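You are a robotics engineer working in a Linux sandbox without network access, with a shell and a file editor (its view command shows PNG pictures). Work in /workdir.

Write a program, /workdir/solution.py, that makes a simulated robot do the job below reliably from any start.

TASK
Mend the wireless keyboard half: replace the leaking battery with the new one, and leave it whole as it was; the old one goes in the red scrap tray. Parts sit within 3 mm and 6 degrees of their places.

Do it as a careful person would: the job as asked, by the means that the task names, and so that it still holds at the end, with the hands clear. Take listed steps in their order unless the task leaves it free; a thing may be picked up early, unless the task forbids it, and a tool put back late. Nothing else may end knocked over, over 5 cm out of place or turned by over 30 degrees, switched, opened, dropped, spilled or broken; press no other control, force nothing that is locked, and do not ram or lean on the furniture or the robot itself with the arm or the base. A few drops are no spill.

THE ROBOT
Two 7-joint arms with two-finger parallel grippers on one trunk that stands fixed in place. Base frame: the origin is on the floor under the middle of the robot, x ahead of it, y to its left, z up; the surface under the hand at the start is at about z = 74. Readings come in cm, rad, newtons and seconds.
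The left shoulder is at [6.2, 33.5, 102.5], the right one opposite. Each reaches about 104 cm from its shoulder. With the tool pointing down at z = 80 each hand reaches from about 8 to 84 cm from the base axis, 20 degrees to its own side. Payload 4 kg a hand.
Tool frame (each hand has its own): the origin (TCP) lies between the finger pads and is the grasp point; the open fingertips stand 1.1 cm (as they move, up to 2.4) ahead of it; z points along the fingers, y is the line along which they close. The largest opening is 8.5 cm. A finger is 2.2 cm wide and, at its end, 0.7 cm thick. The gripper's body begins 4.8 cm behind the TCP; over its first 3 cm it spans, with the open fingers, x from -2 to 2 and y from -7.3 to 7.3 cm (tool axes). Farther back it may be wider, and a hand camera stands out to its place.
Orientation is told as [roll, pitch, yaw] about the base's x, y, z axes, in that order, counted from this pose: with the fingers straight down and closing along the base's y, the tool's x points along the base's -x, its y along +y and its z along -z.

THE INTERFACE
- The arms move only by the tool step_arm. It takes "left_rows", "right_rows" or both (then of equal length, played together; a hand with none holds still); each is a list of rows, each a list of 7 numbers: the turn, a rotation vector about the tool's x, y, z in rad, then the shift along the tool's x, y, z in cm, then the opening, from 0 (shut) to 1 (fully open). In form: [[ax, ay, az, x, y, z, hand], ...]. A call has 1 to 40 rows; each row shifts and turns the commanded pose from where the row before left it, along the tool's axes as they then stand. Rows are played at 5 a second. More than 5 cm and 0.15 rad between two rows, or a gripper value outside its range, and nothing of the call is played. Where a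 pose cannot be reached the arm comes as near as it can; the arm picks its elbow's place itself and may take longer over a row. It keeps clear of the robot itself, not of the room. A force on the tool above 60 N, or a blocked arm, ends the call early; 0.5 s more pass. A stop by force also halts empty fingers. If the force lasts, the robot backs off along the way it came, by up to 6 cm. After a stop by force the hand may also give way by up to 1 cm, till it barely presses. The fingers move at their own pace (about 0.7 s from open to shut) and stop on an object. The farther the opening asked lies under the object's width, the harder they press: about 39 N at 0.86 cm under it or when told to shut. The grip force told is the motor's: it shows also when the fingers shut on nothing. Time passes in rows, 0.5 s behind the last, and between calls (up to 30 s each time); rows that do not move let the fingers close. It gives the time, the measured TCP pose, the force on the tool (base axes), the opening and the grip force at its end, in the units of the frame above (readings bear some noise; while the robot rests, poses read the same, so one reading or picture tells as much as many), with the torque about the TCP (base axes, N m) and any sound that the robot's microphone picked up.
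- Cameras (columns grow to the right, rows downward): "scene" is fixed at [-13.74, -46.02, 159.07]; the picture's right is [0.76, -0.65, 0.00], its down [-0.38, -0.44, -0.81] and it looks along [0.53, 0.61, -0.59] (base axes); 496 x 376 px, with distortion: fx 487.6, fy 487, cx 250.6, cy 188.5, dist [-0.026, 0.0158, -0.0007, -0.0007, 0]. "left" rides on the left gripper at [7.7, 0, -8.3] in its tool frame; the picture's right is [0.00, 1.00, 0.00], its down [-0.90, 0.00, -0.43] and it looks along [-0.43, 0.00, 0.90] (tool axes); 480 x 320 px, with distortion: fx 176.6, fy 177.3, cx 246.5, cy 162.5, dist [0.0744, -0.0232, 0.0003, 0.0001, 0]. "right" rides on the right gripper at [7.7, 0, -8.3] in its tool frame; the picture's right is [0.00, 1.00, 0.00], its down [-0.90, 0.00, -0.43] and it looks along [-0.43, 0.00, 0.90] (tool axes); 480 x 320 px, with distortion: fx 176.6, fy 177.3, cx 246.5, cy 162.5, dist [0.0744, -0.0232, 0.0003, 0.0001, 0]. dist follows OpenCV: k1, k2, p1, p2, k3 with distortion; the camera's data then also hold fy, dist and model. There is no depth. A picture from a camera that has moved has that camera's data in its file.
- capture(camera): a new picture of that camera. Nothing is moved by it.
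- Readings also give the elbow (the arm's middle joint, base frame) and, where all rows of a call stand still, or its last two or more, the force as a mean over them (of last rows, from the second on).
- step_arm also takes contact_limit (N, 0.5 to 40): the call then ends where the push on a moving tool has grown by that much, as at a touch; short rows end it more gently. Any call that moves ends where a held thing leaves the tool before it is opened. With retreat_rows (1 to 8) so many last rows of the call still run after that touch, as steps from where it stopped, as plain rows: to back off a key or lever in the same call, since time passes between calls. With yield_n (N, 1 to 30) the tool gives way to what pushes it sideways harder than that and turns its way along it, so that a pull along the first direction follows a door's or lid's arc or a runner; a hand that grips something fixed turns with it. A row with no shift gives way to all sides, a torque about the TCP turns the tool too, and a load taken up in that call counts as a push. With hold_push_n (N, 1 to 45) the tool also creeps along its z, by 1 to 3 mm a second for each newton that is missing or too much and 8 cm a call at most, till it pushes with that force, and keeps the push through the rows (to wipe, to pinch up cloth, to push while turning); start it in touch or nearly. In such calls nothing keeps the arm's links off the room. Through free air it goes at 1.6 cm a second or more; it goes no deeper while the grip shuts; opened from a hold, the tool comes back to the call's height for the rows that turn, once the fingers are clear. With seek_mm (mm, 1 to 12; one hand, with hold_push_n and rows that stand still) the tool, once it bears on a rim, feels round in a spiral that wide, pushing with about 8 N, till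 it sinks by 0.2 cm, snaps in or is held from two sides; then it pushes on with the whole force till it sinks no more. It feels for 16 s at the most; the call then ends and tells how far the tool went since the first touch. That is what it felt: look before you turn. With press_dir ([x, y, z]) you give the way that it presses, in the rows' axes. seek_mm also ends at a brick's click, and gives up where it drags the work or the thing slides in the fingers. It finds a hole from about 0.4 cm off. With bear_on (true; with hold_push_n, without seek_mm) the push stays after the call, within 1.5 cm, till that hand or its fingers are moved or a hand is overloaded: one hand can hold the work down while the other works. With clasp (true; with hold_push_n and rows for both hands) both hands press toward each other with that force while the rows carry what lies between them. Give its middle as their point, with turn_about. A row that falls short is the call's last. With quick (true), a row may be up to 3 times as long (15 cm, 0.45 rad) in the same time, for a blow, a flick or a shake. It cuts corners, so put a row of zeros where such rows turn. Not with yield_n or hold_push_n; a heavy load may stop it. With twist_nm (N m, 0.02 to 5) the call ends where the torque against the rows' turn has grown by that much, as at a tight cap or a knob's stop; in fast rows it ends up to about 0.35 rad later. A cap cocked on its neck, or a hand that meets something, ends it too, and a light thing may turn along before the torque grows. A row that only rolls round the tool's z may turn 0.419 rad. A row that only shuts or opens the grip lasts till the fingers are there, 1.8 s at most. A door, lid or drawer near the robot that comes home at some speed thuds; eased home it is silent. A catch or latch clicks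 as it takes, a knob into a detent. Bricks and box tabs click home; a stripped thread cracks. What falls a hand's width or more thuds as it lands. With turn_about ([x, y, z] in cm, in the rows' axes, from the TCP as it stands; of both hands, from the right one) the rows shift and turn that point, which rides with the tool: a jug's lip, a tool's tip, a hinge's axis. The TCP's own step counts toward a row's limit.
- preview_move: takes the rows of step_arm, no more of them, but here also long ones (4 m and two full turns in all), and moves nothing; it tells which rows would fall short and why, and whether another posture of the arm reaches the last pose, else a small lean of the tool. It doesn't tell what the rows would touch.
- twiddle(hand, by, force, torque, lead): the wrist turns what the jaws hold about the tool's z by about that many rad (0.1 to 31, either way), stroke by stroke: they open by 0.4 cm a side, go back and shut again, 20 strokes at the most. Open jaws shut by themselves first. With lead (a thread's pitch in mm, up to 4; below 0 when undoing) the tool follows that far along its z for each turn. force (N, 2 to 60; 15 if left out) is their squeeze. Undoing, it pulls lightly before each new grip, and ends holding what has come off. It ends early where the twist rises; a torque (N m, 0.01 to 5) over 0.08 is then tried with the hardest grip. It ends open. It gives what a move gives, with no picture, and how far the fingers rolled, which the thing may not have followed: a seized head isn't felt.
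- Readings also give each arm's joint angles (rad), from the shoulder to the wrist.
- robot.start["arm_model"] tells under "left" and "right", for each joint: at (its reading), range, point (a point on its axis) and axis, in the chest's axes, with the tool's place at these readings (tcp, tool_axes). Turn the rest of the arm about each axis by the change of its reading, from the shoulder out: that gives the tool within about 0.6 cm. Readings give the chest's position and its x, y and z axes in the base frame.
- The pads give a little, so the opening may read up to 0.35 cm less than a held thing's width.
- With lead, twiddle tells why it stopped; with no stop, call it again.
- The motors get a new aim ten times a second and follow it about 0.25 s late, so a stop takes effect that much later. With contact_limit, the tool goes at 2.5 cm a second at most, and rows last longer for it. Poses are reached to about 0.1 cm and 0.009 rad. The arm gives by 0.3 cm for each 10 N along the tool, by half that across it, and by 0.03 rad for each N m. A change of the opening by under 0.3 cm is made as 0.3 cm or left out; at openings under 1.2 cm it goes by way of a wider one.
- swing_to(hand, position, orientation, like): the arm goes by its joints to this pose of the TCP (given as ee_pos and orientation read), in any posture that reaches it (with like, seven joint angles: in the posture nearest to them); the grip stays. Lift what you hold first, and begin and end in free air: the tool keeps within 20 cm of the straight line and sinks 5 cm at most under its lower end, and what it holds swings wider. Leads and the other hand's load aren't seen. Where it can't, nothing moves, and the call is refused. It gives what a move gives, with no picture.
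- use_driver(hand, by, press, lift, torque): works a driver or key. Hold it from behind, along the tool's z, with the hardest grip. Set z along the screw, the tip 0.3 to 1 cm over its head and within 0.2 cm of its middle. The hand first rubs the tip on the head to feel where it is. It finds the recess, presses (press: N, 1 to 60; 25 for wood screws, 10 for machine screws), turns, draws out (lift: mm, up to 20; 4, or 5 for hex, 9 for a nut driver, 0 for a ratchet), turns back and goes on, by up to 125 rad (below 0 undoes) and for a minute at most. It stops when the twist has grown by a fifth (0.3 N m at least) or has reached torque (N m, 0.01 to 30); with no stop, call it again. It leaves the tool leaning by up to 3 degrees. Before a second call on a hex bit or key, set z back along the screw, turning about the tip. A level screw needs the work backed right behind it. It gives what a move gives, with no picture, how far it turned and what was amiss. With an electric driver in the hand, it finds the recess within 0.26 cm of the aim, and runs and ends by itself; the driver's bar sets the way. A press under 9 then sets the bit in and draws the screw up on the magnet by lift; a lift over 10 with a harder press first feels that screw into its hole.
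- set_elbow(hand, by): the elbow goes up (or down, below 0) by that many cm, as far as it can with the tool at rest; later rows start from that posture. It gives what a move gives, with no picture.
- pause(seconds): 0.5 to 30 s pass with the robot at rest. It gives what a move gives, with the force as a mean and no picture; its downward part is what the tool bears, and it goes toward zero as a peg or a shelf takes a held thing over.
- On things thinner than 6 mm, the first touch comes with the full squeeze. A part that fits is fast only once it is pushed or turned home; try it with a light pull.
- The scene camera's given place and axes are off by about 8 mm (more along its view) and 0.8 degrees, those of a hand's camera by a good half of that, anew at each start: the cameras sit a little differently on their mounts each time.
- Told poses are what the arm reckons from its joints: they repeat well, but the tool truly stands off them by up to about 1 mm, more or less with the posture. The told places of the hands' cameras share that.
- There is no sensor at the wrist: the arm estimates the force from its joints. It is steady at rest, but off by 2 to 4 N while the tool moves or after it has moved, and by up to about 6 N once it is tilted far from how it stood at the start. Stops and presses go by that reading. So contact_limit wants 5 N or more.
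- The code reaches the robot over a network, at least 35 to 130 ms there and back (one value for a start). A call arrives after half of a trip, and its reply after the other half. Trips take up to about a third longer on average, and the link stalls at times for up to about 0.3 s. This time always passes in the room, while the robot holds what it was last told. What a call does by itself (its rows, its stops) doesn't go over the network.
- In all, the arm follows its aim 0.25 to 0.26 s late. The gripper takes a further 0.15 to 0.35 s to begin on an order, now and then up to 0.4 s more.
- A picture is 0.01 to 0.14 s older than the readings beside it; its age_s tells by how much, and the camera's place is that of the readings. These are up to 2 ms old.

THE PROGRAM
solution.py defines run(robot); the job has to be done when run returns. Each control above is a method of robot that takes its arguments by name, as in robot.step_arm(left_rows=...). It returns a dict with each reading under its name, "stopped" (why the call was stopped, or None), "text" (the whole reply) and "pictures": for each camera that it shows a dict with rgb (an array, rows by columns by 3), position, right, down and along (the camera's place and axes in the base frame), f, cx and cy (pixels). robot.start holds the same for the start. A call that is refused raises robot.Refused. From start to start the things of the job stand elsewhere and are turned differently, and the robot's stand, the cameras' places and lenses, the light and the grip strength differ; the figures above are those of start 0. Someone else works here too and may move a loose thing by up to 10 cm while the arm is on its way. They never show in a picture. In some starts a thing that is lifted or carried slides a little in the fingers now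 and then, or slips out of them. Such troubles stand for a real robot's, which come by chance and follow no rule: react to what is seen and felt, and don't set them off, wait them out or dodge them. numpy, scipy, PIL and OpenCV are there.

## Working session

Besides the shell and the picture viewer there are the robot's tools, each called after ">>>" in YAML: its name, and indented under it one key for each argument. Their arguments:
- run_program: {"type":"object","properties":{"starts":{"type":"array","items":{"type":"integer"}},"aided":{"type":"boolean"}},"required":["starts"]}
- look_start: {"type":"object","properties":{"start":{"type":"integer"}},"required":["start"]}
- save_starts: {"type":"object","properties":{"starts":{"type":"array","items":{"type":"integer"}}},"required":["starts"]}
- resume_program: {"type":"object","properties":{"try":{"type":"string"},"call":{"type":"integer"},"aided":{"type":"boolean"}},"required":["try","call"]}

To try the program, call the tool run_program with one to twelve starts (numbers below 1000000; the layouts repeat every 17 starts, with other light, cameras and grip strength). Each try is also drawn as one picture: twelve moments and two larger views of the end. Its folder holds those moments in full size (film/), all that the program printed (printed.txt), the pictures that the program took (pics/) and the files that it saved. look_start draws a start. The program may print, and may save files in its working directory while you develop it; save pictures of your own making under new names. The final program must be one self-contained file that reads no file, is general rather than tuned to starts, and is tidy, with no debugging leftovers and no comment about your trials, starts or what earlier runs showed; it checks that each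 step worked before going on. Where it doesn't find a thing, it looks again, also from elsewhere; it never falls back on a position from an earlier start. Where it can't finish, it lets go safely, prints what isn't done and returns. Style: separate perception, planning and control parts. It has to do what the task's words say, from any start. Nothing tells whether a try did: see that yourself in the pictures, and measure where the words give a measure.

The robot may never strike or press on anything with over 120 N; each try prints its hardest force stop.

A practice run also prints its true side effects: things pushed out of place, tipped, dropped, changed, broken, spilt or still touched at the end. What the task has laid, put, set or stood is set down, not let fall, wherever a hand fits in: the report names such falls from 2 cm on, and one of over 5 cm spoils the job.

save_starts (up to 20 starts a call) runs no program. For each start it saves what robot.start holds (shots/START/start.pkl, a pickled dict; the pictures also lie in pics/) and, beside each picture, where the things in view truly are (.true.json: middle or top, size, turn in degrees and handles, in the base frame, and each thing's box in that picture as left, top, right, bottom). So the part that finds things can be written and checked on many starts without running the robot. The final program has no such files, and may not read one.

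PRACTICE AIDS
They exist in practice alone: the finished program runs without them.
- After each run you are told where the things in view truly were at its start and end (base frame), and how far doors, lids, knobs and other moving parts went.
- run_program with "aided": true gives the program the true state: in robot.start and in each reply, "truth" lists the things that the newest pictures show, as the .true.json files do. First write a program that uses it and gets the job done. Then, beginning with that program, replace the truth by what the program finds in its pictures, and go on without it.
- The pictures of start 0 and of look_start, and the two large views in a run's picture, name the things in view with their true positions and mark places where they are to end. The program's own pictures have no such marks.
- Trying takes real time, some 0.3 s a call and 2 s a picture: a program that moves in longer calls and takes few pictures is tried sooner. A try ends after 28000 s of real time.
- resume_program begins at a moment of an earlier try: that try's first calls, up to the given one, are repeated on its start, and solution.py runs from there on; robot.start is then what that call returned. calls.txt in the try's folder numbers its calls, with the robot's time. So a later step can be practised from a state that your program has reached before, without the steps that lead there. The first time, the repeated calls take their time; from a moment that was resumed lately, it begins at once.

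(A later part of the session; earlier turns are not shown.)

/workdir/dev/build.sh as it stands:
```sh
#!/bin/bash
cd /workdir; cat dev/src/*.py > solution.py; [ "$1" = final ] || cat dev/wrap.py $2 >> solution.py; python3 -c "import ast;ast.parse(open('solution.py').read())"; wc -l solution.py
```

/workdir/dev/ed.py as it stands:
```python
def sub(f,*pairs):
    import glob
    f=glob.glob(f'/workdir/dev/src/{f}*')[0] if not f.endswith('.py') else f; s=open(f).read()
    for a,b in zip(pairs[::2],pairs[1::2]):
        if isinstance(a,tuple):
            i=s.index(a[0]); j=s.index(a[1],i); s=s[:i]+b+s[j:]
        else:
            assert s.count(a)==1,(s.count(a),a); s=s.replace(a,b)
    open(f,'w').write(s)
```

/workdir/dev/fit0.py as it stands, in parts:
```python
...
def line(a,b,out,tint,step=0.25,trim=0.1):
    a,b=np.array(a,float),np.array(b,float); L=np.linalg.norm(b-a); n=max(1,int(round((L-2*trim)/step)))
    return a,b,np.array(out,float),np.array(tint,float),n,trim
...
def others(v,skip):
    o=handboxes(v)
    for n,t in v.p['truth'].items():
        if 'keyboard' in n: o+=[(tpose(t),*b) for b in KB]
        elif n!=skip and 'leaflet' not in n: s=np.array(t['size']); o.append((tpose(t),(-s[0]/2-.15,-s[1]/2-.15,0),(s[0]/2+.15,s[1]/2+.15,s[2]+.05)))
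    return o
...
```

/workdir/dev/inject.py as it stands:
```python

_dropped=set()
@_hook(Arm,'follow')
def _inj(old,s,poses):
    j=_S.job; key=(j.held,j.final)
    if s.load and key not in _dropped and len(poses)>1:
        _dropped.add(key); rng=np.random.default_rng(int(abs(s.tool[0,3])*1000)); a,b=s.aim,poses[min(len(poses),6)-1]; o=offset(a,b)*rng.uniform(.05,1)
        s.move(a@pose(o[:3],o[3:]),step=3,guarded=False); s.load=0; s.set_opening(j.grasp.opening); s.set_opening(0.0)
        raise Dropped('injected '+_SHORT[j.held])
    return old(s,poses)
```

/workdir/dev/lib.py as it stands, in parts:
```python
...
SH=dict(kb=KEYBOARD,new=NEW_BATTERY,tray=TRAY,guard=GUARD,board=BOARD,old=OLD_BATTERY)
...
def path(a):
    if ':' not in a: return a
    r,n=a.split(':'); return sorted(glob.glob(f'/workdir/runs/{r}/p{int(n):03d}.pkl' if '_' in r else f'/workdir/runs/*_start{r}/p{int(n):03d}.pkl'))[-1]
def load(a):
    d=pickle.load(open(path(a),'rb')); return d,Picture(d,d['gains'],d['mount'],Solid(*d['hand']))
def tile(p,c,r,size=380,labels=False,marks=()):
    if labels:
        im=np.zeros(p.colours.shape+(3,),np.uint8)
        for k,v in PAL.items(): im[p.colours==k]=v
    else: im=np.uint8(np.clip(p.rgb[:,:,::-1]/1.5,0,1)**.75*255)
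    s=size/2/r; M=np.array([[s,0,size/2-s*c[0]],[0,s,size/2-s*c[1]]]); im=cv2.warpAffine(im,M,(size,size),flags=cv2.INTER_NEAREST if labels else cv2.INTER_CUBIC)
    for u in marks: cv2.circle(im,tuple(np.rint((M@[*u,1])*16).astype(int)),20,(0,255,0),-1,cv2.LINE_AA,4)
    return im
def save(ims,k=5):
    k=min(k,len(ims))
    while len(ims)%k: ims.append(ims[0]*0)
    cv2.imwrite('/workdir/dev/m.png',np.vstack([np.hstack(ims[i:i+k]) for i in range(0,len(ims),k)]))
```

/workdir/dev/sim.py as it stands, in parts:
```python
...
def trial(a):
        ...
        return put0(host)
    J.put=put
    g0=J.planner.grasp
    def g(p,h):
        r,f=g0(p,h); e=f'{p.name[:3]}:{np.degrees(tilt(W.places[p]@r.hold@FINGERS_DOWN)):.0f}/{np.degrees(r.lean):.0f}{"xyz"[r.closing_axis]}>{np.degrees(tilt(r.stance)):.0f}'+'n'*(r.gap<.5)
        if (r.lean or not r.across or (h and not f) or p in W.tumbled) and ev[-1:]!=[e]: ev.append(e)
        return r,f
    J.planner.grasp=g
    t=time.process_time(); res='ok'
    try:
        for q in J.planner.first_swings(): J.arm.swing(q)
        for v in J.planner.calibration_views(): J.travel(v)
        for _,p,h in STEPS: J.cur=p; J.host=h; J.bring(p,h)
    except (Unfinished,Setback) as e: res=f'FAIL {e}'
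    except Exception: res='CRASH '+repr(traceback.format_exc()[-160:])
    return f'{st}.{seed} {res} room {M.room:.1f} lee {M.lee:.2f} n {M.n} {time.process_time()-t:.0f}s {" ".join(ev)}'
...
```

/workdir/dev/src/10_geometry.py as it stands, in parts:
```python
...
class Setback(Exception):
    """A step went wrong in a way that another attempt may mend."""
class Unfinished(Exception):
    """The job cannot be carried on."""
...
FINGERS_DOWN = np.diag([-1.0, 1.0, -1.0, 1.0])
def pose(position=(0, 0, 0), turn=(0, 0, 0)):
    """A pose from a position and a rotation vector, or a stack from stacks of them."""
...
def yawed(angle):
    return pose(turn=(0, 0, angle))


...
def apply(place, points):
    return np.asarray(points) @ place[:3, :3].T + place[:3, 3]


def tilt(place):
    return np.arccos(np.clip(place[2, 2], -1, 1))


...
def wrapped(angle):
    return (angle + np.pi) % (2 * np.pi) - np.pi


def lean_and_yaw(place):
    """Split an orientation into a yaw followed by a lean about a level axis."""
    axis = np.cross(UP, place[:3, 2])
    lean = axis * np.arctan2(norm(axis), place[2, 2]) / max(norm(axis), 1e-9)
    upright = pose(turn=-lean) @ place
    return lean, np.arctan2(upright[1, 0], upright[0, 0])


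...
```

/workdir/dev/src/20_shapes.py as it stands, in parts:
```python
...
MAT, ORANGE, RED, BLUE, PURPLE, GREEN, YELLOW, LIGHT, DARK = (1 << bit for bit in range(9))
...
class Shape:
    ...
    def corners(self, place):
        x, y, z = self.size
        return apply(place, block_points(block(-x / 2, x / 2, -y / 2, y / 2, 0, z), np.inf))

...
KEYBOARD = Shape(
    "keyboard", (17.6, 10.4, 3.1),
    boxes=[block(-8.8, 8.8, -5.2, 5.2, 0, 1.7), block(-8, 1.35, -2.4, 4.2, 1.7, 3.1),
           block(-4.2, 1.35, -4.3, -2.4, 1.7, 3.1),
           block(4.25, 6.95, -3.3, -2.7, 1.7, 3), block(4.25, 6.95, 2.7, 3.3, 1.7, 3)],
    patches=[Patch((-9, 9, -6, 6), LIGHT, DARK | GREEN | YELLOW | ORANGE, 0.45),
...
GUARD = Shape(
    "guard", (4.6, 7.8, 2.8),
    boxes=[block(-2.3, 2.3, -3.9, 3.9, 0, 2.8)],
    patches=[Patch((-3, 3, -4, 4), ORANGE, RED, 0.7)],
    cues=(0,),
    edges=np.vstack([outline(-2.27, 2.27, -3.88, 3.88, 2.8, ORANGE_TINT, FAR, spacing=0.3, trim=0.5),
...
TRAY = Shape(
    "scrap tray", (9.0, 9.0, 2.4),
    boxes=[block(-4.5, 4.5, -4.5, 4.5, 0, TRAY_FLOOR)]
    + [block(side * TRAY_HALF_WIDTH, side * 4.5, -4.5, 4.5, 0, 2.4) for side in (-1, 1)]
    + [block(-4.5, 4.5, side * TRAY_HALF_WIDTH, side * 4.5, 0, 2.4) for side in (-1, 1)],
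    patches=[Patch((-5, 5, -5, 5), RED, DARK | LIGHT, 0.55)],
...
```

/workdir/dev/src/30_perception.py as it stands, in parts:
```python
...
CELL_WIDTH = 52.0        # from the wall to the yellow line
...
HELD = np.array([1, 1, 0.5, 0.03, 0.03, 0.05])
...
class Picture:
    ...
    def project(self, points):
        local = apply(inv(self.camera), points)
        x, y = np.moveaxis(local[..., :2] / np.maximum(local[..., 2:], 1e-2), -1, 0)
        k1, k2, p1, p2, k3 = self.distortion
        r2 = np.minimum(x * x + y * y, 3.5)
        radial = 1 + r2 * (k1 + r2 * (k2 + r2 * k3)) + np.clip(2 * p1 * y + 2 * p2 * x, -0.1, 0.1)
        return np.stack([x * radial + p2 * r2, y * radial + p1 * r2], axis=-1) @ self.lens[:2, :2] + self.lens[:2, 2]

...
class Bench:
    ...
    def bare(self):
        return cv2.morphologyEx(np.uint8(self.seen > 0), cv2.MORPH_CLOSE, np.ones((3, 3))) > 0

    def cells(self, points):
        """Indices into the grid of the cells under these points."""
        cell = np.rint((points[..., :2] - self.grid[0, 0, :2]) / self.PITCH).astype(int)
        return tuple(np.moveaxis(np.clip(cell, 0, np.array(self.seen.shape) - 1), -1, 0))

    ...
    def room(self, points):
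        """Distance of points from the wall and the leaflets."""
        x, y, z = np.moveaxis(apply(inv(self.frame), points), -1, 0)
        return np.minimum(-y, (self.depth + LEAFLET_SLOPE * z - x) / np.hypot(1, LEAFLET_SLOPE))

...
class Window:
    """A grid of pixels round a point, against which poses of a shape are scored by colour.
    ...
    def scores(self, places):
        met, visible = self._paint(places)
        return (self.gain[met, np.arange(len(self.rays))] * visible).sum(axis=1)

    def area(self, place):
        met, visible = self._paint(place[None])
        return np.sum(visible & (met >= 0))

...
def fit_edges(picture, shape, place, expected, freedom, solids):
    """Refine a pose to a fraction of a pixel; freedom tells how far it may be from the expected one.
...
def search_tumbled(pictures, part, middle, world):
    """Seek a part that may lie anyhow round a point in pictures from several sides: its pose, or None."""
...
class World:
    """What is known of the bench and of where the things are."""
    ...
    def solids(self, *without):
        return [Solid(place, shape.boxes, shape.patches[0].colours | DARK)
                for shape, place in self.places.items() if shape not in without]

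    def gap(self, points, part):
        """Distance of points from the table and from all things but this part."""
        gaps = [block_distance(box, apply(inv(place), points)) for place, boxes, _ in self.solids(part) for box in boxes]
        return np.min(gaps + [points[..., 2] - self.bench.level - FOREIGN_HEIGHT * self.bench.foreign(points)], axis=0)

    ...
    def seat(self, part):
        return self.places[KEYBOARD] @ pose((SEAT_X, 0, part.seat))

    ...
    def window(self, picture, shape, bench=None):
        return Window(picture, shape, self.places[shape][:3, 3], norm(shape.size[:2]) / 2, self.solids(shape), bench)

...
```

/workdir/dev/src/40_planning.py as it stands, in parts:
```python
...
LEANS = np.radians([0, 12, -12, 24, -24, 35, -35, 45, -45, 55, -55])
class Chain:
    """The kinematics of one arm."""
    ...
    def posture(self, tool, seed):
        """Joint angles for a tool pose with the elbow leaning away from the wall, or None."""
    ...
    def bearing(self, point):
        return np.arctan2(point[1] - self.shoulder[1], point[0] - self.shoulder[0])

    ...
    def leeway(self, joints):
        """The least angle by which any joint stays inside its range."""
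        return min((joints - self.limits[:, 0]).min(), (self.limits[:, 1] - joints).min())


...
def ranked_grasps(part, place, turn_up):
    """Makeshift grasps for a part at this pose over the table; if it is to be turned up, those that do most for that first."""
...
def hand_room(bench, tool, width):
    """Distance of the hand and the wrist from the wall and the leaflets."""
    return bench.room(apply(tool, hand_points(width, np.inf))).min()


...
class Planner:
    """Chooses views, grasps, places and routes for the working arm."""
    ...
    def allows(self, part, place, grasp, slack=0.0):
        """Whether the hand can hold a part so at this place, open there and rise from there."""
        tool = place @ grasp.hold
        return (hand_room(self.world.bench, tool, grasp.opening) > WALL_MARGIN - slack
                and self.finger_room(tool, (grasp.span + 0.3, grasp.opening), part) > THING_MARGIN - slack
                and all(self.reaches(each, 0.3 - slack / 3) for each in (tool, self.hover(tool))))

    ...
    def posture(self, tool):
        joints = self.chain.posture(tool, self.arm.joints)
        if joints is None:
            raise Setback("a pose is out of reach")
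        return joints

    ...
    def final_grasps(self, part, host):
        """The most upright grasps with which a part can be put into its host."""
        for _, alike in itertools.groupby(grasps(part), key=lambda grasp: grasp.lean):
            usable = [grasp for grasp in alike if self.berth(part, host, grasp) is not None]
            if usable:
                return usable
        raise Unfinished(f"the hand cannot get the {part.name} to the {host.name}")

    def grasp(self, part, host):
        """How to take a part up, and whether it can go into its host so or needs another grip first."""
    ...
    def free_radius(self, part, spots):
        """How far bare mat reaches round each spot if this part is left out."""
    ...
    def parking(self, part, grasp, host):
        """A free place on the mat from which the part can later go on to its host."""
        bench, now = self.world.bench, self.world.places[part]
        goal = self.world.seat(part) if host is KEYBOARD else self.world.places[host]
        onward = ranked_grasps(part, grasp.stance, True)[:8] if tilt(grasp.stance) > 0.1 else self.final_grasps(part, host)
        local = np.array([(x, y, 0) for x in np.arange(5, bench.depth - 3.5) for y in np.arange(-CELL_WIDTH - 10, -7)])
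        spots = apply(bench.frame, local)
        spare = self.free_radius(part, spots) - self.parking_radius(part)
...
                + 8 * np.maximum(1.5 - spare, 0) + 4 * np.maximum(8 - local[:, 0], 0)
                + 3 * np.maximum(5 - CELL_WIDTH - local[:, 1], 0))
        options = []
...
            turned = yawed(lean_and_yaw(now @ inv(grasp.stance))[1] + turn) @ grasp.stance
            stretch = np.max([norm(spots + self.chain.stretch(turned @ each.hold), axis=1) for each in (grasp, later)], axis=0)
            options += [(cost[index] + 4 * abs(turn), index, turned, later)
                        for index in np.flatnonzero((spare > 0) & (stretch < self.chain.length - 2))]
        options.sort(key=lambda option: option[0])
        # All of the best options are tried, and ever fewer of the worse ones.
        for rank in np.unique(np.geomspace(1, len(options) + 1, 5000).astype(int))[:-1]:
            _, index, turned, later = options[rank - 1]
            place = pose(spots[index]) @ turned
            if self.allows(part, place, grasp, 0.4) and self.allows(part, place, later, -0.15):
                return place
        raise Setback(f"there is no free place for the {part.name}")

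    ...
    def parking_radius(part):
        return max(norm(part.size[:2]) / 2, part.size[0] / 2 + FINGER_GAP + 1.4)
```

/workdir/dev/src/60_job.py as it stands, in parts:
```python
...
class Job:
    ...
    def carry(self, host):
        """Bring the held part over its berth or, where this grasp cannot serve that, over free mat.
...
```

```bash
f=/tmp/bash_jobs.1000/4a94617cbdc9/stdout; grep -c ' ok ' $f; grep -v ' ok ' $f; grep ' ok ' $f | awk '{print $1,$3,$4,$6,$7}' | tr '\n' ';'
```

```text
49
3.103 FAIL there is no free place for the new battery 1.1 0.33 n 85 230s new b 180 gap 1.0 2 views new:35/55x>90
3.107 FAIL there is no free place for the new battery 1.3 0.33 n 85 240s new b 180 gap 0.4 2 views new:35/55y>90
5.103 FAIL there is no free place for the new battery 4.0 0.38 n 109 146s new:35/35y>0 new b 180 gap 0.8 new:12/12y>180n new:35/55y>90
5.107 FAIL there is no free place for the new battery 1.9 0.47 n 87 134s new:35/35y>0 new b 180 gap 1.0 new:35/55x>90
11.101 FAIL there is no free place for the controller board 3.3 0.52 n 55 331s contr 180 gap 1.0 con:35/55y>90
11.103 FAIL there is no free place for the new battery 2.9 0.41 n 86 211s new b 180 gap 1.0 new:35/55x>90
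14.105 FAIL the hand has no way to where it is needed 1.2 0.31 n 72 16s contr 90 gap 0.7 con:35/55y>0
3.100 1.3 0.27 150 8s;3.101 1.3 0.17 211 8s;3.102 1.3 0.31 137 4s;3.104 1.3 0.23 148 7s;3.105 0.9 0.22 206 16s;3.106 1.3 0.34 138 3s;4.100 2.6 0.31 181 12s;4.101 2.6 0.31 170 13s;4.102 2.6 0.31 127 4s;4.103 0.8 0.31 183 6s;4.104 2.0 0.31 199 14s;4.105 2.6 0.31 171 5s;4.106 2.6 0.31 128 3s;4.107 1.1 0.31 150 4s;5.100 4.8 0.21 209 7s;5.101 2.4 0.30 203 7s;5.102 4.0 0.47 155 4s;5.104 4.8 0.07 199 7s;5.105 1.5 0.18 196 6s;5.106 3.2 0.32 158 5s;10.100 4.0 0.32 186 8s;10.101 2.2 0.32 176 6s;10.102 4.0 0.32 138 4s;10.103 2.7 0.20 150 4s;10.104 1.1 0.32 190 18s;10.105 1.9 0.14 215 7s;10.106 2.0 0.32 138 5s;10.107 1.2 0.18 187 10s;11.100 4.4 0.17 191 6s;11.102 4.4 0.49 131 4s;11.104 2.1 0.39 195 14s;11.105 4.4 0.42 152 4s;11.106 1.1 0.34 131 5s;11.107 1.4 0.41 184 8s;12.100 1.9 0.40 154 5s;12.101 2.4 0.41 183 6s;12.102 3.0 0.41 138 4s;12.103 1.4 0.19 198 6s;12.104 1.6 0.22 192 7s;12.105 1.2 0.22 190 9s;12.106 3.0 0.41 139 3s;12.107 2.2 0.32 202 6s;14.100 1.9 0.29 191 6s;14.101 0.9 0.24 179 16s;14.102 2.5 0.31 132 5s;14.103 1.2 0.30 187 20s;14.104 1.9 0.30 188 7s;14.106 2.5 0.31 136 4s;14.107 1.9 0.31 187 6s;
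```

```bash
cd /workdir/dev; export OMP_NUM_THREADS=1 OPENBLAS_NUM_THREADS=1; python3 - <<'E'
exec(open('lib.py').read())
d=pickle.load(open('/workdir/shots/3/start.pkl','rb')); c=Chain(d,'left'); q0=c.posture(pose((50,15,80),(0,0,3))@FINGERS_DOWN,np.array(d['left_joint angles']))
for p in ((40,15,76),(50,25,76),(58,15,76),(50,0,76)):
  for l in (35,45,55):
    s=''
    for a in range(0,360,30):
        b=c.bearing(p)+np.radians(a); ax=np.array([-np.sin(b),np.cos(b),0])
        q=c.posture(pose(p,np.radians(l)*ax)@yawed(3)@FINGERS_DOWN,q0)
        s+='     -     ' if q is None else f' {q[3]:.1f},{q[5]:4.1f}{"*" if c.leeway(np.r_[q[:6],0])>.3 else " "} '
    print(p[:2],l,s)
E
```

```text
(40, 15) 35  1.4, 1.4*  1.5, 1.5*  1.7, 1.4*  2.0, 1.3*  2.3, 1.2   2.5, 1.2   2.7, 1.1   2.5, 0.5   2.3, 0.1   2.0, 0.6*  1.7, 1.0*  1.5, 1.3* 
(40, 15) 45  1.2, 1.6*  1.3, 1.7*  1.6, 1.6*  1.9, 1.4*  2.2, 1.4   2.6, 1.5   2.8, 1.6   2.6, 0.8   2.3, 0.2   1.9, 0.7*  1.6, 1.2*  1.3, 1.5* 
(40, 15) 55  1.0, 1.9   1.1, 1.9   1.4, 1.7*  1.8, 1.6*  2.2, 1.5*  2.6, 1.7   2.8, 2.1   2.6, 0.9   2.2,-0.4   1.8, 0.9*  1.4, 1.3*  1.1, 1.7* 
(50, 25) 35  1.1, 1.6*  1.2, 1.6*  1.4, 1.5*  1.7, 1.3*  2.1, 1.2*  2.3, 1.1   2.5, 0.9   2.4, 0.4   2.1, 0.2   1.8, 0.7*  1.5, 1.1*  1.2, 1.4* 
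(50, 25) 45  0.9, 1.8   1.0, 1.8   1.3, 1.7*  1.7, 1.5*  2.1, 1.3*  2.4, 1.3   2.6, 1.3   2.4, 0.6   2.1, 0.3   1.7, 0.8*  1.3, 1.3*  1.0, 1.7* 
(50, 25) 55  0.6, 2.1   0.8, 2.0   1.2, 1.8   1.6, 1.6*  2.0, 1.5*  2.4, 1.6   2.6, 1.7   2.5, 0.8   2.1, 0.5*  1.6, 1.0*  1.2, 1.5*  0.8, 1.9  
(58, 15) 35  0.3, 2.0   0.5, 1.9   0.9, 1.7*  1.4, 1.4*  1.7, 1.2*  2.0, 0.9*  2.1, 0.6*  2.0, 0.2   1.7, 0.4*  1.4, 0.9*  1.0, 1.4*  0.6, 1.8  
(58, 15) 45      -          -      0.7, 1.9   1.3, 1.6*  1.7, 1.3*  2.1, 1.2*  2.3, 0.9   2.1, 0.3   1.8, 0.4*  1.3, 1.0*  0.8, 1.6*      -     
(58, 15) 55      -          -      0.4, 2.1   1.2, 1.7*  1.7, 1.5*  2.2, 1.4*  2.3, 1.2   2.2, 0.6*  1.7, 0.5*  1.2, 1.2*  0.5, 1.9       -     
(50, 0) 35  0.3, 2.0   0.5, 1.9   0.9, 1.7*  1.4, 1.4*  1.7, 1.2*  2.0, 0.9*  2.1, 0.6*  2.0, 0.2   1.7, 0.4*  1.4, 0.9*  1.0, 1.4*  0.6, 1.8  
(50, 0) 45      -          -      0.7, 1.9   1.3, 1.6*  1.7, 1.3*  2.1, 1.2*  2.3, 0.9   2.1, 0.3   1.8, 0.4*  1.3, 1.0*  0.8, 1.6*      -     
(50, 0) 55      -          -      0.5, 2.1   1.2, 1.7*  1.7, 1.5*  2.2, 1.4*  2.3, 1.2   2.2, 0.6*  1.7, 0.5*  1.2, 1.2*  0.5, 1.9       -     
```

```bash
cd /workdir/dev; python3 - <<'E'
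from ed import sub
sub('40',
'''        onward = ranked_grasps(part, grasp.stance, True)[:8] if tilt(grasp.stance) > 0.1 else self.final_grasps(part, host)
''','''        if tilt(grasp.stance) < 0.1:
            onward = self.final_grasps(part, host)
        else:
            onward = ranked_grasps(part, grasp.stance, turn_up=True)[:8] + ranked_grasps(part, grasp.stance, turn_up=False)[:2]
''','cost[index] + 4 * abs(turn),','cost[index] + 4 * abs(turn) + 8 * tilt(later.stance),')
sub('sim.py',"    t=time.process_time(); res='ok'","    t=time.process_time(); res='ok'; c0=J.carry\n    def carry(h):\n        try: return c0(h)\n        except Setback as e: raise Unfinished(e)\n    J.carry=carry")
E
export OMP_NUM_THREADS=1 OPENBLAS_NUM_THREADS=1; cat > sim1.py <<'E'
import sys; A=eval(sys.argv[1])
from sim import *
if __name__=='__main__':
    for r in Pool(2).imap(trial,A): print(r[:190],flush=True)
E
python3 sim1.py '[(3,103),(3,107),(5,103),(5,107),(11,101),(11,103)]'
python3 - <<'E'
import sim; from sim import *
p0=Planner.passable
def pa(s,P):
    r=p0(s,P)
    if not r:
        Q=[s.chain.posture(t,s.arm.joints) for t in P]; L=[-9 if q is None else s.chain.leeway(q) for q in Q]; i=np.argmin(L)
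        print(len(P),round(min(hand_room(s.world.bench,t,s.arm.width) for t in P),1),i,Q[i])
    return r
Planner.passable=pa
print(trial((14,105)))
E
```

```text
3.103 ok room 0.8 lee 0.21 n 193 8s drop new b 180 gap 1.0 2 views new:35/55x>90 3 views new:35/55x>0 3 views
3.107 ok room 1.3 lee 0.33 n 221 10s drop new b 180 gap 0.4 2 views new:35/55y>90 new:0/0z>90 new:45/45y>0 3 views
5.103 FAIL there is no free place for the new battery room 4.0 lee 0.38 n 109 31s new:35/35y>0 drop new b 180 gap 0.8 new:12/12y>180n new:35/55y>90
5.107 FAIL there is no free place for the new battery room 1.9 lee 0.47 n 87 17s new:35/35y>0 drop new b 180 gap 1.0 new:35/55x>90
11.101 ok room 1.3 lee 0.48 n 183 25s drop contr 180 gap 1.0 con:35/55y>90 con:45/45y>0
11.103 ok room 1.4 lee 0.37 n 228 25s drop new b 180 gap 1.0 new:35/55x>90 new:0/0z>90 new:66/24x>0
55 5.6 45 [ 0.91  0.74  0.85  1.85  2.52 -0.78 -1.55]
57 5.7 46 [ 0.91  0.74  0.85  1.85  2.52 -0.78 -1.55]
60 5.7 47 [ 0.91  0.66  0.95  1.96  2.35 -0.85 -1.76]
62 5.7 48 [ 0.91  0.66  0.95  1.96  2.35 -0.85 -1.76]
60 5.6 47 [ 0.97  0.66  0.94  1.93  2.53 -0.79 -1.46]
62 5.7 48 [ 0.97  0.66  0.95  1.93  2.53 -0.79 -1.46]
59 5.8 47 [ 0.91  0.67  0.93  1.97  2.27 -0.79 -1.83]
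61 5.7 48 [ 0.91  0.67  0.93  1.97  2.27 -0.79 -1.83]
55 5.6 45 [ 0.91  0.74  0.85  1.85  2.52 -0.78 -1.55]
57 5.7 46 [ 0.91  0.74  0.85  1.85  2.52 -0.78 -1.55]
60 5.7 47 [ 0.91  0.66  0.95  1.96  2.35 -0.85 -1.76]
62 5.7 48 [ 0.91  0.66  0.95  1.96  2.35 -0.85 -1.76]
60 5.6 47 [ 0.97  0.66  0.94  1.93  2.53 -0.79 -1.46]
62 5.7 48 [ 0.97  0.66  0.95  1.93  2.53 -0.79 -1.46]
59 5.8 47 [ 0.91  0.67  0.93  1.97  2.27 -0.79 -1.83]
61 5.7 48 [ 0.91  0.67  0.93  1.97  2.27 -0.79 -1.83]
55 5.6 45 [ 0.91  0.74  0.85  1.85  2.52 -0.78 -1.55]
57 5.7 46 [ 0.91  0.74  0.85  1.85  2.52 -0.78 -1.55]
60 5.7 47 [ 0.91  0.66  0.95  1.96  2.35 -0.85 -1.76]
62 5.7 48 [ 0.91  0.66  0.95  1.96  2.35 -0.85 -1.76]
60 5.6 47 [ 0.97  0.66  0.94  1.93  2.53 -0.79 -1.46]
62 5.7 48 [ 0.97  0.66  0.95  1.93  2.53 -0.79 -1.46]
59 5.8 47 [ 0.91  0.67  0.93  1.97  2.27 -0.79 -1.83]
61 5.7 48 [ 0.91  0.67  0.93  1.97  2.27 -0.79 -1.83]
55 5.6 45 [ 0.91  0.74  0.85  1.85  2.52 -0.78 -1.55]
57 5.7 46 [ 0.91  0.74  0.85  1.85  2.52 -0.78 -1.55]
60 5.7 47 [ 0.91  0.66  0.95  1.96  2.35 -0.85 -1.76]
62 5.7 48 [ 0.91  0.66  0.95  1.96  2.35 -0.85 -1.76]
60 5.6 47 [ 0.97  0.66  0.94  1.93  2.53 -0.79 -1.46]
62 5.7 48 [ 0.97  0.66  0.95  1.93  2.53 -0.79 -1.46]
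59 5.8 47 [ 0.91  0.67  0.93  1.97  2.27 -0.79 -1.83]
61 5.7 48 [ 0.91  0.67  0.93  1.97  2.27 -0.79 -1.83]
55 5.6 45 [ 0.91  0.74  0.85  1.85  2.52 -0.78 -1.55]
57 5.7 46 [ 0.91  0.74  0.85  1.85  2.52 -0.78 -1.55]
60 5.7 47 [ 0.91  0.66  0.95  1.96  2.35 -0.85 -1.76]
62 5.7 48 [ 0.91  0.66  0.95  1.96  2.35 -0.85 -1.76]
60 5.6 47 [ 0.97  0.66  0.94  1.93  2.53 -0.79 -1.46]
62 5.7 48 [ 0.97  0.66  0.95  1.93  2.53 -0.79 -1.46]
59 5.8 47 [ 0.91  0.67  0.93  1.97  2.27 -0.79 -1.83]
61 5.7 48 [ 0.91  0.67  0.93  1.97  2.27 -0.79 -1.83]
55 5.6 45 [ 0.91  0.74  0.85  1.85  2.52 -0.78 -1.55]
57 5.7 46 [ 0.91  0.74  0.85  1.85  2.52 -0.78 -1.55]
60 5.7 47 [ 0.91  0.66  0.95  1.96  2.35 -0.85 -1.76]
62 5.7 48 [ 0.91  0.66  0.95  1.96  2.35 -0.85 -1.76]
60 5.6 47 [ 0.97  0.66  0.94  1.93  2.53 -0.79 -1.46]
62 5.7 48 [ 0.97  0.66  0.95  1.93  2.53 -0.79 -1.46]
59 5.8 47 [ 0.91  0.67  0.93  1.97  2.27 -0.79 -1.83]
61 5.7 48 [ 0.91  0.67  0.93  1.97  2.27 -0.79 -1.83]
55 5.6 45 [ 0.91  0.74  0.85  1.85  2.52 -0.78 -1.55]
57 5.7 46 [ 0.91  0.74  0.85  1.85  2.52 -0.78 -1.55]
60 5.7 47 [ 0.91  0.66  0.95  1.96  2.35 -0.85 -1.76]
62 5.7 48 [ 0.91  0.66  0.95  1.96  2.35 -0.85 -1.76]
60 5.6 47 [ 0.97  0.66  0.94  1.93  2.53 -0.79 -1.46]
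62 5.7 48 [ 0.97  0.66  0.95  1.93  2.53 -0.79 -1.46]
59 5.8 47 [ 0.91  0.67  0.93  1.97  2.27 -0.79 -1.83]
61 5.7 48 [ 0.91  0.67  0.93  1.97  2.27 -0.79 -1.83]
55 5.6 45 [ 0.91  0.74  0.85  1.85  2.52 -0.78 -1.55]
57 5.7 46 [ 0.91  0.74  0.85  1.85  2.52 -0.78 -1.55]
60 5.7 47 [ 0.91  0.66  0.95  1.96  2.35 -0.85 -1.76]
62 5.7 48 [ 0.91  0.66  0.95  1.96  2.35 -0.85 -1.76]
60 5.6 47 [ 0.97  0.66  0.94  1.93  2.53 -0.79 -1.46]
62 5.7 48 [ 0.97  0.66  0.95  1.93  2.53 -0.79 -1.46]
59 5.8 47 [ 0.91  0.67  0.93  1.97  2.27 -0.79 -1.83]
61 5.7 48 [ 0.91  0.67  0.93  1.97  2.27 -0.79 -1.83]
55 5.6 45 [ 0.91  0.74  0.85  1.85  2.52 -0.78 -1.55]
57 5.7 46 [ 0.91  0.74  0.85  1.85  2.52 -0.78 -1.55]
60 5.7 47 [ 0.91  0.66  0.95  1.96  2.35 -0.85 -1.76]
62 5.7 48 [ 0.91  0.66  0.95  1.96  2.35 -0.85 -1.76]
60 5.6 47 [ 0.97  0.66  0.94  1.93  2.53 -0.79 -1.46]
62 5.7 48 [ 0.97  0.66  0.95  1.93  2.53 -0.79 -1.46]
59 5.8 47 [ 0.91  0.67  0.93  1.97  2.27 -0.79 -1.83]
61 5.7 48 [ 0.91  0.67  0.93  1.97  2.27 -0.79 -1.83]
55 5.6 45 [ 0.91  0.74  0.85  1.85  2.52 -0.78 -1.55]
57 5.7 46 [ 0.91  0.74  0.85  1.85  2.52 -0.78 -1.55]
60 5.7 47 [ 0.91  0.66  0.95  1.96  2.35 -0.85 -1.76]
62 5.7 48 [ 0.91  0.66  0.95  1.96  2.35 -0.85 -1.76]
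60 5.6 47 [ 0.97  0.66  0.94  1.93  2.53 -0.79 -1.46]
62 5.7 48 [ 0.97  0.66  0.95  1.93  2.53 -0.79 -1.46]
59 5.8 47 [ 0.91  0.67  0.93  1.97  2.27 -0.79 -1.83]
61 5.7 48 [ 0.91  0.67  0.93  1.97  2.27 -0.79 -1.83]
55 5.6 45 [ 0.91  0.74  0.85  1.85  2.52 -0.78 -1.55]
57 5.7 46 [ 0.91  0.74  0.85  1.85  2.52 -0.78 -1.55]
60 5.7 47 [ 0.91  0.66  0.95  1.96  2.35 -0.85 -1.76]
62 5.7 48 [ 0.91  0.66  0.95  1.96  2.35 -0.85 -1.76]
60 5.6 47 [ 0.97  0.66  0.94  1.93  2.53 -0.79 -1.46]
62 5.7 48 [ 0.97  0.66  0.95  1.93  2.53 -0.79 -1.46]
59 5.8 47 [ 0.91  0.67  0.93  1.97  2.27 -0.79 -1.83]
61 5.7 48 [ 0.91  0.67  0.93  1.97  2.27 -0.79 -1.83]
55 5.6 45 [ 0.91  0.74  0.85  1.85  2.52 -0.78 -1.55]
57 5.7 46 [ 0.91  0.74  0.85  1.85  2.52 -0.78 -1.55]
60 5.7 47 [ 0.91  0.66  0.95  1.96  2.35 -0.85 -1.76]
62 5.7 48 [ 0.91  0.66  0.95  1.96  2.35 -0.85 -1.76]
60 5.6 47 [ 0.97  0.66  0.94  1.93  2.53 -0.79 -1.46]
62 5.7 48 [ 0.97  0.66  0.95  1.93  2.53 -0.79 -1.46]
59 5.8 47 [ 0.91  0.67  0.93  1.97  2.27 -0.79 -1.83]
61 5.7 48 [ 0.91  0.67  0.93  1.97  2.27 -0.79 -1.83]
14.105 FAIL the hand has no way to where it is needed room 1.2 lee 0.31 n 72 24s drop contr 90 gap 0.7 con:35/55y>0
```

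```bash
cd /workdir/dev; python3 - <<'E'
from ed import sub
sub('40',
'''            if norm(miss) < 2e-3:
''','''            if norm(miss) < 2e-3:
                if wrapped(joints[5]) < 0:
                    joints[4:] = joints[4] + np.pi, -joints[5], joints[6] + np.pi
''','itertools.product(range(4), LEANS, np','itertools.product(range(4), LEANS[:-2], np')
E
export OMP_NUM_THREADS=1 OPENBLAS_NUM_THREADS=1; timeout 560 python3 sim.py '[0,3,5,9,11,14]' 'range(100,108)' > /tmp/s.txt; grep -c ' ok ' /tmp/s.txt; grep -v ' ok ' /tmp/s.txt | cut -c1-200;  grep ' ok ' /tmp/s.txt | awk '$4<0.5||$6<0.1' | cut -c1-160; ./build.sh x dev/inject.py
```

```text
40
3.101 FAIL the controller board did not end in its place room 5.0 lee 0.34 n 363 14s drop contr 180 gap 0.4 con:0/0x>180
3.105 FAIL the controller board did not end in its place room 2.4 lee 0.34 n 363 14s drop contr 180 gap 0.8 con:0/0x>180
9.101 FAIL the controller board did not end in its place room 1.2 lee 0.30 n 378 18s drop contr 180 gap 1.0 con:12/12y>180 con:0/0x>180
9.107 FAIL the new battery did not end in its place room 1.7 lee 0.37 n 375 133s drop new b 90 gap 0.7 1 views new:12/12z>90 new:0/0z>90
11.101 FAIL the controller board did not end in its place room 4.4 lee 0.37 n 370 14s drop contr 180 gap 1.0 con:0/0x>180
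14.101 FAIL the controller board did not end in its place room 2.8 lee 0.31 n 275 12s drop contr 180 gap 0.5 con:0/0x>180 2 views con:0/0x>180 2 views con:0/0x>180 2 views con:0/0x>180 2 views con:0/0
14.103 FAIL the new battery did not end in its place room 1.9 lee 0.31 n 398 111s drop new b 90 gap 1.0 new:0/0z>90
14.105 FAIL the controller board did not end in its place room 3.4 lee 0.31 n 360 141s drop contr 90 gap 0.7 con:0/0z>90
1757 solution.py
```

>>> run_program:
  starts: [10]
  aided: true

```text
start 10: the program ran to its end; ended at 1033 s after 626 calls; force stops 0; side effects: none; picture: runs/020_start10/film.png
truly, at the start (base frame, cm): wireless keyboard half middle [48.9, 29.0, 75.5], turned -83.0 degrees; new battery middle [61.4, 24.3, 74.5], turned 145.0 degrees; controller guard middle [49.5, 23.5, 77.1], turned -83.0 degrees; red scrap tray top [60.0, 10.0, 74.4], turned -90.0 degrees; macro pad board middle [51.8, -12.0, 76.4], turned -89.0 degrees; board rest middle [56.5, -12.0, 74.7], turned -90.0 degrees; four-key switch plate middle [61.2, -12.0, 75.7], turned -91.0 degrees; red scrap tray middle [60.0, 10.0, 75.2], turned -90.0 degrees
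truly, at the end (base frame, cm): wireless keyboard half middle [48.9, 29.0, 75.5], turned -83.0 degrees; new battery middle [61.4, 24.3, 74.5], turned 145.0 degrees; controller board middle [59.2, 32.6, 74.7], turned -90.0 degrees; controller guard middle [49.3, 14.1, 75.4], turned -82.0 degrees; leaking battery middle [60.0, 9.7, 76.6], turned 1.0 degrees; red scrap tray top [60.0, 10.0, 74.4], turned -89.0 degrees; four-key switch plate middle [61.2, -12.0, 75.7], turned -91.0 degrees; board rest middle [56.5, -12.0, 74.7], turned -90.0 degrees; macro pad board middle [51.8, -12.0, 76.4], turned -89.0 degrees; macro pad base middle [60.0, -32.5, 75.7], turned -90.0 degrees; red scrap tray middle [60.0, 10.0, 75.2], turned -89.0 degrees; macro pad leaflet middle [78.7, -30.5, 87.3], turned -90.0 degrees; battery leaflet middle [77.0, 22.9, 87.3], turned -93.0 degrees
Stopped: the fingers did not shut on the leaking battery. Not done: put the leaking battery in the scrap tray; put the new battery in; click the controller board back on; click the guard back on.
```

```bash
cd /workdir/dev; grep -E "!!|grasp|STEP|swing" ../runs/020_start10/log.txt | sed 's/  */ /g; s/, / /g' | uniq -f2 | cut -c1-130 | head -60
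```

```text
 2 6 swing_to run/get_ready/swing [44.06 21.12 109.34] -34 F [0.3 0.2 0.7] w 8.53 q5,7 [-0.22 -2.6 ] 
 3 20 swing_to run/get_ready/swing [55.53 17.57 96.0] 74 F [-0.2 -2.6 -0.1] w 8.53 q5,7 [-0.46 1.93] 
 26 58 STEP guard -
 26 58 grasp guard lean 0 axis 0 stance 0 tool 0 gap 0.65 final False
 41 85 !! Dropped injected guard
 68 121 !! TUMBLED guard [ 0.02 -0.24 0.01] tilt 0 true 0 4s
 68 121 STEP board -
 68 121 grasp board lean 0 axis 0 stance 0 tool 0 gap 0.65 final False
 83 145 !! Dropped injected board
112 182 !! TUMBLED board [-0.03 -0.11 -0.08] tilt 29 true 29 6s
112 182 grasp board lean 12 axis 1 stance 0 tool 17 gap 0.65 final False
130 215 !! hold unmeasured board [ 0. 0. 0. -0. 0. -0.] err [ -0.01 -0. -0.03 -4.43 -28.79 -0.96] tilt 28 
134 221 !! hold unmeasured board [ 0. 0. 0. -0. 0. -0.] err [-0.01 0.01 -0.09 0.15 0.15 -0.06] tilt 2 
156 252 !! TUMBLED board [-0.01 -0.14 -0.02] tilt 0 true 0 7s
156 252 STEP old tray
156 252 grasp old lean 0 axis 0 stance 0 tool 0 gap 0.65 final True
171 279 !! Dropped injected old
195 311 !! TUMBLED old [ 0. -0.24 0.18] tilt 48 true 47 4s
195 311 grasp old lean 35 axis 0 stance 90 tool 7 gap 0.65 final True
206 331 !! hold unmeasured old [ 0. 0. 0. 0. -0. 0.] err [ 0.09 -0.11 0.27 -48.51 0.2 -0.82] tilt 46 
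211 338 !! hold unmeasured old [ 0. 0. 0. 0. -0. 0.] err [ 0.09 0.08 0.23 -90.1 0.36 -0.23] tilt 87 
242 384 !! TUMBLED old [ 9.97 -7.11 0.63] tilt 141 true 90 4s
242 384 !! Setback there is no room to grip the leaking battery
266 422 !! TUMBLED old [13.11 -7.13 5.8 ] tilt 136 true 90 3s
266 422 grasp old lean 12 axis 1 stance 180 tool 43 gap 0.3 final True
292 464 !! TUMBLED old [18.6 -7.02 6.07] tilt 122 true 90 2s
292 464 !! Setback there is no room to grip the leaking battery
316 499 !! TUMBLED old [ -0.01 -21.37 -0.26] tilt 131 true 90 5s
316 499 !! Setback there is no room to grip the leaking battery
336 556 !! TUMBLED old [ 0.19 -21.21 1.75] tilt 162 true 90 4s
346 575 grasp old lean 12 axis 1 stance 180 tool 6 gap 0.65 final True
356 590 !! Setback the fingers did not shut on the leaking battery
373 614 !! TUMBLED old [ -0.01 -19.75 2.16] tilt 155 true 90 4s
385 634 grasp old lean 12 axis 1 stance 180 tool 14 gap 0.65 final True
391 643 !! Setback the leaking battery has moved
407 664 !! TUMBLED old [ -0.01 -19.37 2.26] tilt 157 true 90 4s
417 681 grasp old lean 12 axis 1 stance 180 tool 13 gap 0.65 final True
424 691 !! Setback the leaking battery has moved
441 713 !! TUMBLED old [ -0.11 -22.09 -0.74] tilt 167 true 90 4s
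451 731 !! Setback there is no room to grip the leaking battery
466 768 !! TUMBLED old [ 0.03 -20.05 1.92] tilt 162 true 90 4s
477 787 grasp old lean 12 axis 1 stance 180 tool 9 gap 0.65 final True
487 803 !! Setback the fingers did not shut on the leaking battery
504 826 !! TUMBLED old [ -0.2 -19.56 2.58] tilt 173 true 90 4s
514 844 grasp old lean 0 axis 1 stance 180 tool 7 gap 0.65 final True
523 857 !! Setback the fingers did not shut on the leaking battery
539 878 !! TUMBLED old [ -0.11 -21.97 -0.62] tilt 170 true 90 4s
548 894 !! Setback there is no room to grip the leaking battery
563 934 !! TUMBLED old [ 0. -20.01 2.01] tilt 162 true 90 4s
573 952 grasp old lean 12 axis 1 stance 180 tool 9 gap 0.65 final True
586 973 !! Setback the fingers did not shut on the leaking battery
607 1001 !! TUMBLED old [ 0.2 -21.12 1.83] tilt 165 true 90 4s
616 1017 grasp old lean 12 axis 1 stance 180 tool 4 gap 0.65 final True
625 1031 !! Setback the fingers did not shut on the leaking battery
625 1031 !! Unfinished the fingers did not shut on the leaking battery
```

View /workdir/runs/020_start10/film.png

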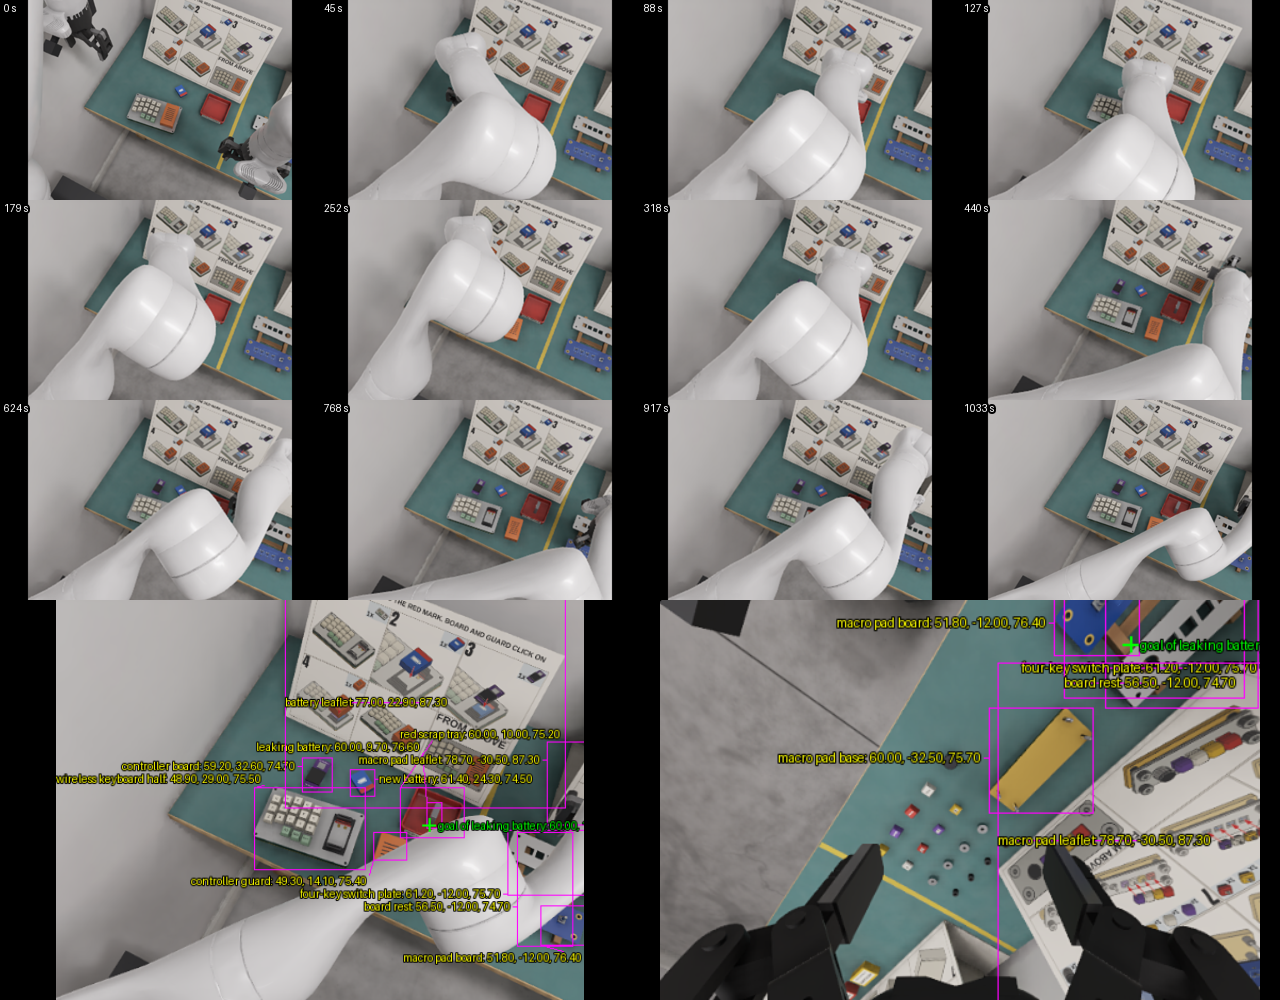

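```bash
cd /workdir/dev; python3 - <<'E'
from ed import sub
sub('30',
'''    def foreign(self, points):
        """Whether points lie over something beyond the yellow line."""
        return (apply(inv(self.frame), points)[..., 1] < -CELL_WIDTH - 1) & ~self.bare[self.cells(points)]
''','''    def beyond_line(self, points):
        return apply(inv(self.frame), points)[..., 1] < -CELL_WIDTH - 3

    def foreign(self, points):
        """Whether points lie over something beyond the yellow line."""
        return self.beyond_line(points) & ~self.bare[self.cells(points)]

    def plain(self, points):
        """Whether points lie on this job's part of the mat, where it has been seen bare."""
        return ~self.beyond_line(points) & self.bare[self.cells(points)] & (self.room(points) > 0)
''',
'~bench.bare[bench.cells(ground)]]','~bench.plain(ground)]',
'shape.patches[0].colours | DARK)','shape.patches[0].colours | DARK * (shape is not TRAY))',
'''        sunk = -world.gap(np.array([apply(place, body) for place in places]), part).min(axis=1)
        return sum(window.scores(places) for window in windows) / (1 + np.maximum(sunk - 0.1, 0))
''','''        gap = world.gap(np.array([apply(place, body) for place in places]), part).min(axis=1)
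        sunk_or_afloat = abs(gap - np.clip(gap, -0.1, 0.9))
        return sum(window.scores(places) for window in windows) / (1 + sunk_or_afloat)
''')
sub('40','LEANS[:-2]','LEANS',
'''        if host is TRAY:
            return [self''','''        if host is TRAY and abs(grasp.stance[2, 2]) > 0.9:
            return [self''',
'turn_up=host is not TRAY)','turn_up=host is not TRAY or tilt(place) < 2.2)',
('    def parking(self','    @staticmethod\n    def parking_radius'),'''    def parking(self, part, grasp, host):
        """A free place on the mat from which the part can go on: to its host, or by a turn toward upright."""
        if tilt(grasp.stance) < 0.1:
            ways_on = [self.final_grasps(part, host)]
        else:
            ways_on = [ranked_grasps(part, grasp.stance, turn_up)[:8] for turn_up in (True, False)]
        for onward in ways_on:
            for place, later in self.parking_options(part, grasp, onward, host):
                if self.allows(part, place, grasp, 0.4) and self.allows(part, place, later, -0.15):
                    return place
        raise Setback(f"there is no free place for the {part.name}")

    def parking_options(self, part, grasp, onward, host):
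        """Free places, each with an onward grasp: all of the handiest and ever fewer of the others."""
        bench, now = self.world.bench, self.world.places[part]
        goal = self.world.seat(part) if host is KEYBOARD else self.world.places[host]
        local = np.array([(x, y, 0) for x in np.arange(5, bench.depth - 3.5) for y in np.arange(-CELL_WIDTH - 1, -7)])
        spots = apply(bench.frame, local)
        spare = self.free_radius(part, spots) - self.parking_radius(part)
        cost = (norm(spots - now[:3, 3], axis=1) + norm(spots - goal[:3, 3], axis=1)
                + 8 * np.maximum(1.5 - spare, 0) + 4 * np.maximum(8 - local[:, 0], 0)
                + 3 * np.maximum(5 - CELL_WIDTH - local[:, 1], 0))
        options = []
        for turn, later in itertools.product(np.radians(np.arange(-150, 181, 30)), onward):
            turned = yawed(lean_and_yaw(now @ inv(grasp.stance))[1] + turn) @ grasp.stance
            stretch = np.max([norm(spots + self.chain.stretch(turned @ each.hold), axis=1) for each in (grasp, later)], axis=0)
            options += [(cost[index] + 4 * abs(turn), index, turned, later)
                        for index in np.flatnonzero((spare > 0) & (stretch < self.chain.length - 2))]
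        options.sort(key=lambda option: option[0])
        for rank in np.unique(np.geomspace(1, len(options) + 1, 5000).astype(int))[:-1]:
            _, index, turned, later = options[rank - 1]
            yield pose(spots[index]) @ turned, later

''')
E
cat > tum.py <<'E'
# re-run the tumbled search on saved rounds: globs of t*.pkl
exec(open('/workdir/dev/lib.py').read())
from multiprocessing import Pool
class FB(Bench):
    def __init__(s,d,seen):
        s.level=d['level']; s.frame=d['frame']; s.depth=d['depth']; s.seen=seen
        s.grid=np.stack(np.meshgrid(np.arange(5,125,.4),np.arange(-95,95,.4),[s.level],indexing="ij"),-1)[:,:,0]
def one(f):
    t=pickle.load(open(f,'rb')); L=[load(os.path.dirname(f)+f'/p{n:03d}.pkl') for n in t['pics']]; d=L[-1][0]; ps=[p for _,p in L]; sh=SH[t['part']]
    W=World(FB(d,t['seen'])); W.places={SH[k]:v for k,v in d['places'].items()}; T=d['truth'].get(t['part'],dict(centre=t['middle'],tilt=-1)); P=search_tumbled(ps,sh,t['middle'],W)
    s=f"{f[14:-4]} {t['part']} true {T['tilt']} off {norm((T['centre']-t['middle'])[:2]):.0f} "
    if P is not None:
        c=sh.corners(P).mean(0); ws=[Window(p,sh,c,norm(sh.size)/2+1.2,W.solids(sh),W.bench) for p in ps]
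        s+=f"tilt {np.degrees(tilt(P)):.0f} {c-T['centre']} ev {np.array([w.scores(P[None])[0]/max(w.area(P),1) for w in ws])}"
        if sh is GUARD: U=min([P,P@sh.turned((0,np.pi,0))],key=tilt); s+=f" sup {np.array([fit_edges(p,sh,U,U,HELD,W.solids(sh))[1]/len(sh.edges) for p in ps])}"
    return s,[tile(p,p.project(np.array(T['centre'])),60,240,lab,[] if P is None else p.project(sh.corners(P))) for p,lab in zip((ps*4)[:4]+ps[:1],(0,0,0,0,1))]
if __name__=='__main__':
    cv2.setNumThreads(1); A=[]
    for s,im in Pool(2).imap(one,[f for a in sys.argv[1:] for f in sorted(glob.glob(f'/workdir/runs/{a}.pkl'))]): print(' '.join(s.split())); A+=im
    save(A[:25])
E
export OMP_NUM_THREADS=1 OPENBLAS_NUM_THREADS=1; python3 tum.py '020_start10/t[012]*' '020_start10/t316'; python3 sim1.py '[(3,101),(9,107),(5,103),(5,107),(14,103),(14,105)]'
```

```text
020_start10/t068 guard true 0 off 0 tilt 0 [ 0.01 -0.13 0.21] ev [0.95 0.89 0.95 0.89] sup [0.75 0.65 0.74 0.67]
020_start10/t112 board true 29 off 0 tilt 31 [ 0.01 -0.11 0.07] ev [1.22 1.06 1.05 1.25]
020_start10/t156 board true 0 off 0 tilt 4 [ 0. -0.14 -0. ] ev [1.7 1.73 0.87 1.71]
020_start10/t195 old true 47 off 0 tilt 49 [-0.02 -0.19 0.09] ev [0.74 1.12 1.08 1.14]
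020_start10/t242 old true 90 off 1 tilt 4 [-8.05 -9.88 -1.91] ev [0.92 1.12 0. 0.29]
020_start10/t266 old true 90 off 12 tilt 114 [6.88 1.58 0.73] ev [0.14 0.48 0.12]
020_start10/t292 old true 90 off 15 tilt 66 [ 5.65 -7.42 0.08] ev [0.36 0.78]
020_start10/t316 old true 90 off 12 tilt 91 [ 5.52 -8.43 -1.15] ev [0.63 0.38 0.86 0.09]
3.101 ok room 1.3 lee 0.17 n 211 8s drop contr 180 gap 0.4 con:0/0x>180 con:35/55x>90 con:55/35x>0
9.107 ok room 0.6 lee 0.30 n 181 17s drop new b 90 gap 0.7 1 views new:12/12z>90 3 views new:55/35y>0
5.103 ok room 1.7 lee 0.11 n 245 24s new:35/35y>0 drop new b 180 gap 0.8 new:12/12y>180n new:35/55y>90 new:12/12z>90 new:55/35y>0
5.107 FAIL there is no free place for the new battery room 1.9 lee 0.47 n 87 14s new:35/35y>0 drop new b 180 gap 1.0 new:35/55x>90
14.103 ok room 1.2 lee 0.30 n 190 15s drop new b 90 gap 1.0 new:0/0z>90 new:55/35y>0
14.105 ok room 1.2 lee 0.31 n 152 4s drop contr 90 gap 0.7 con:35/55y>0
```

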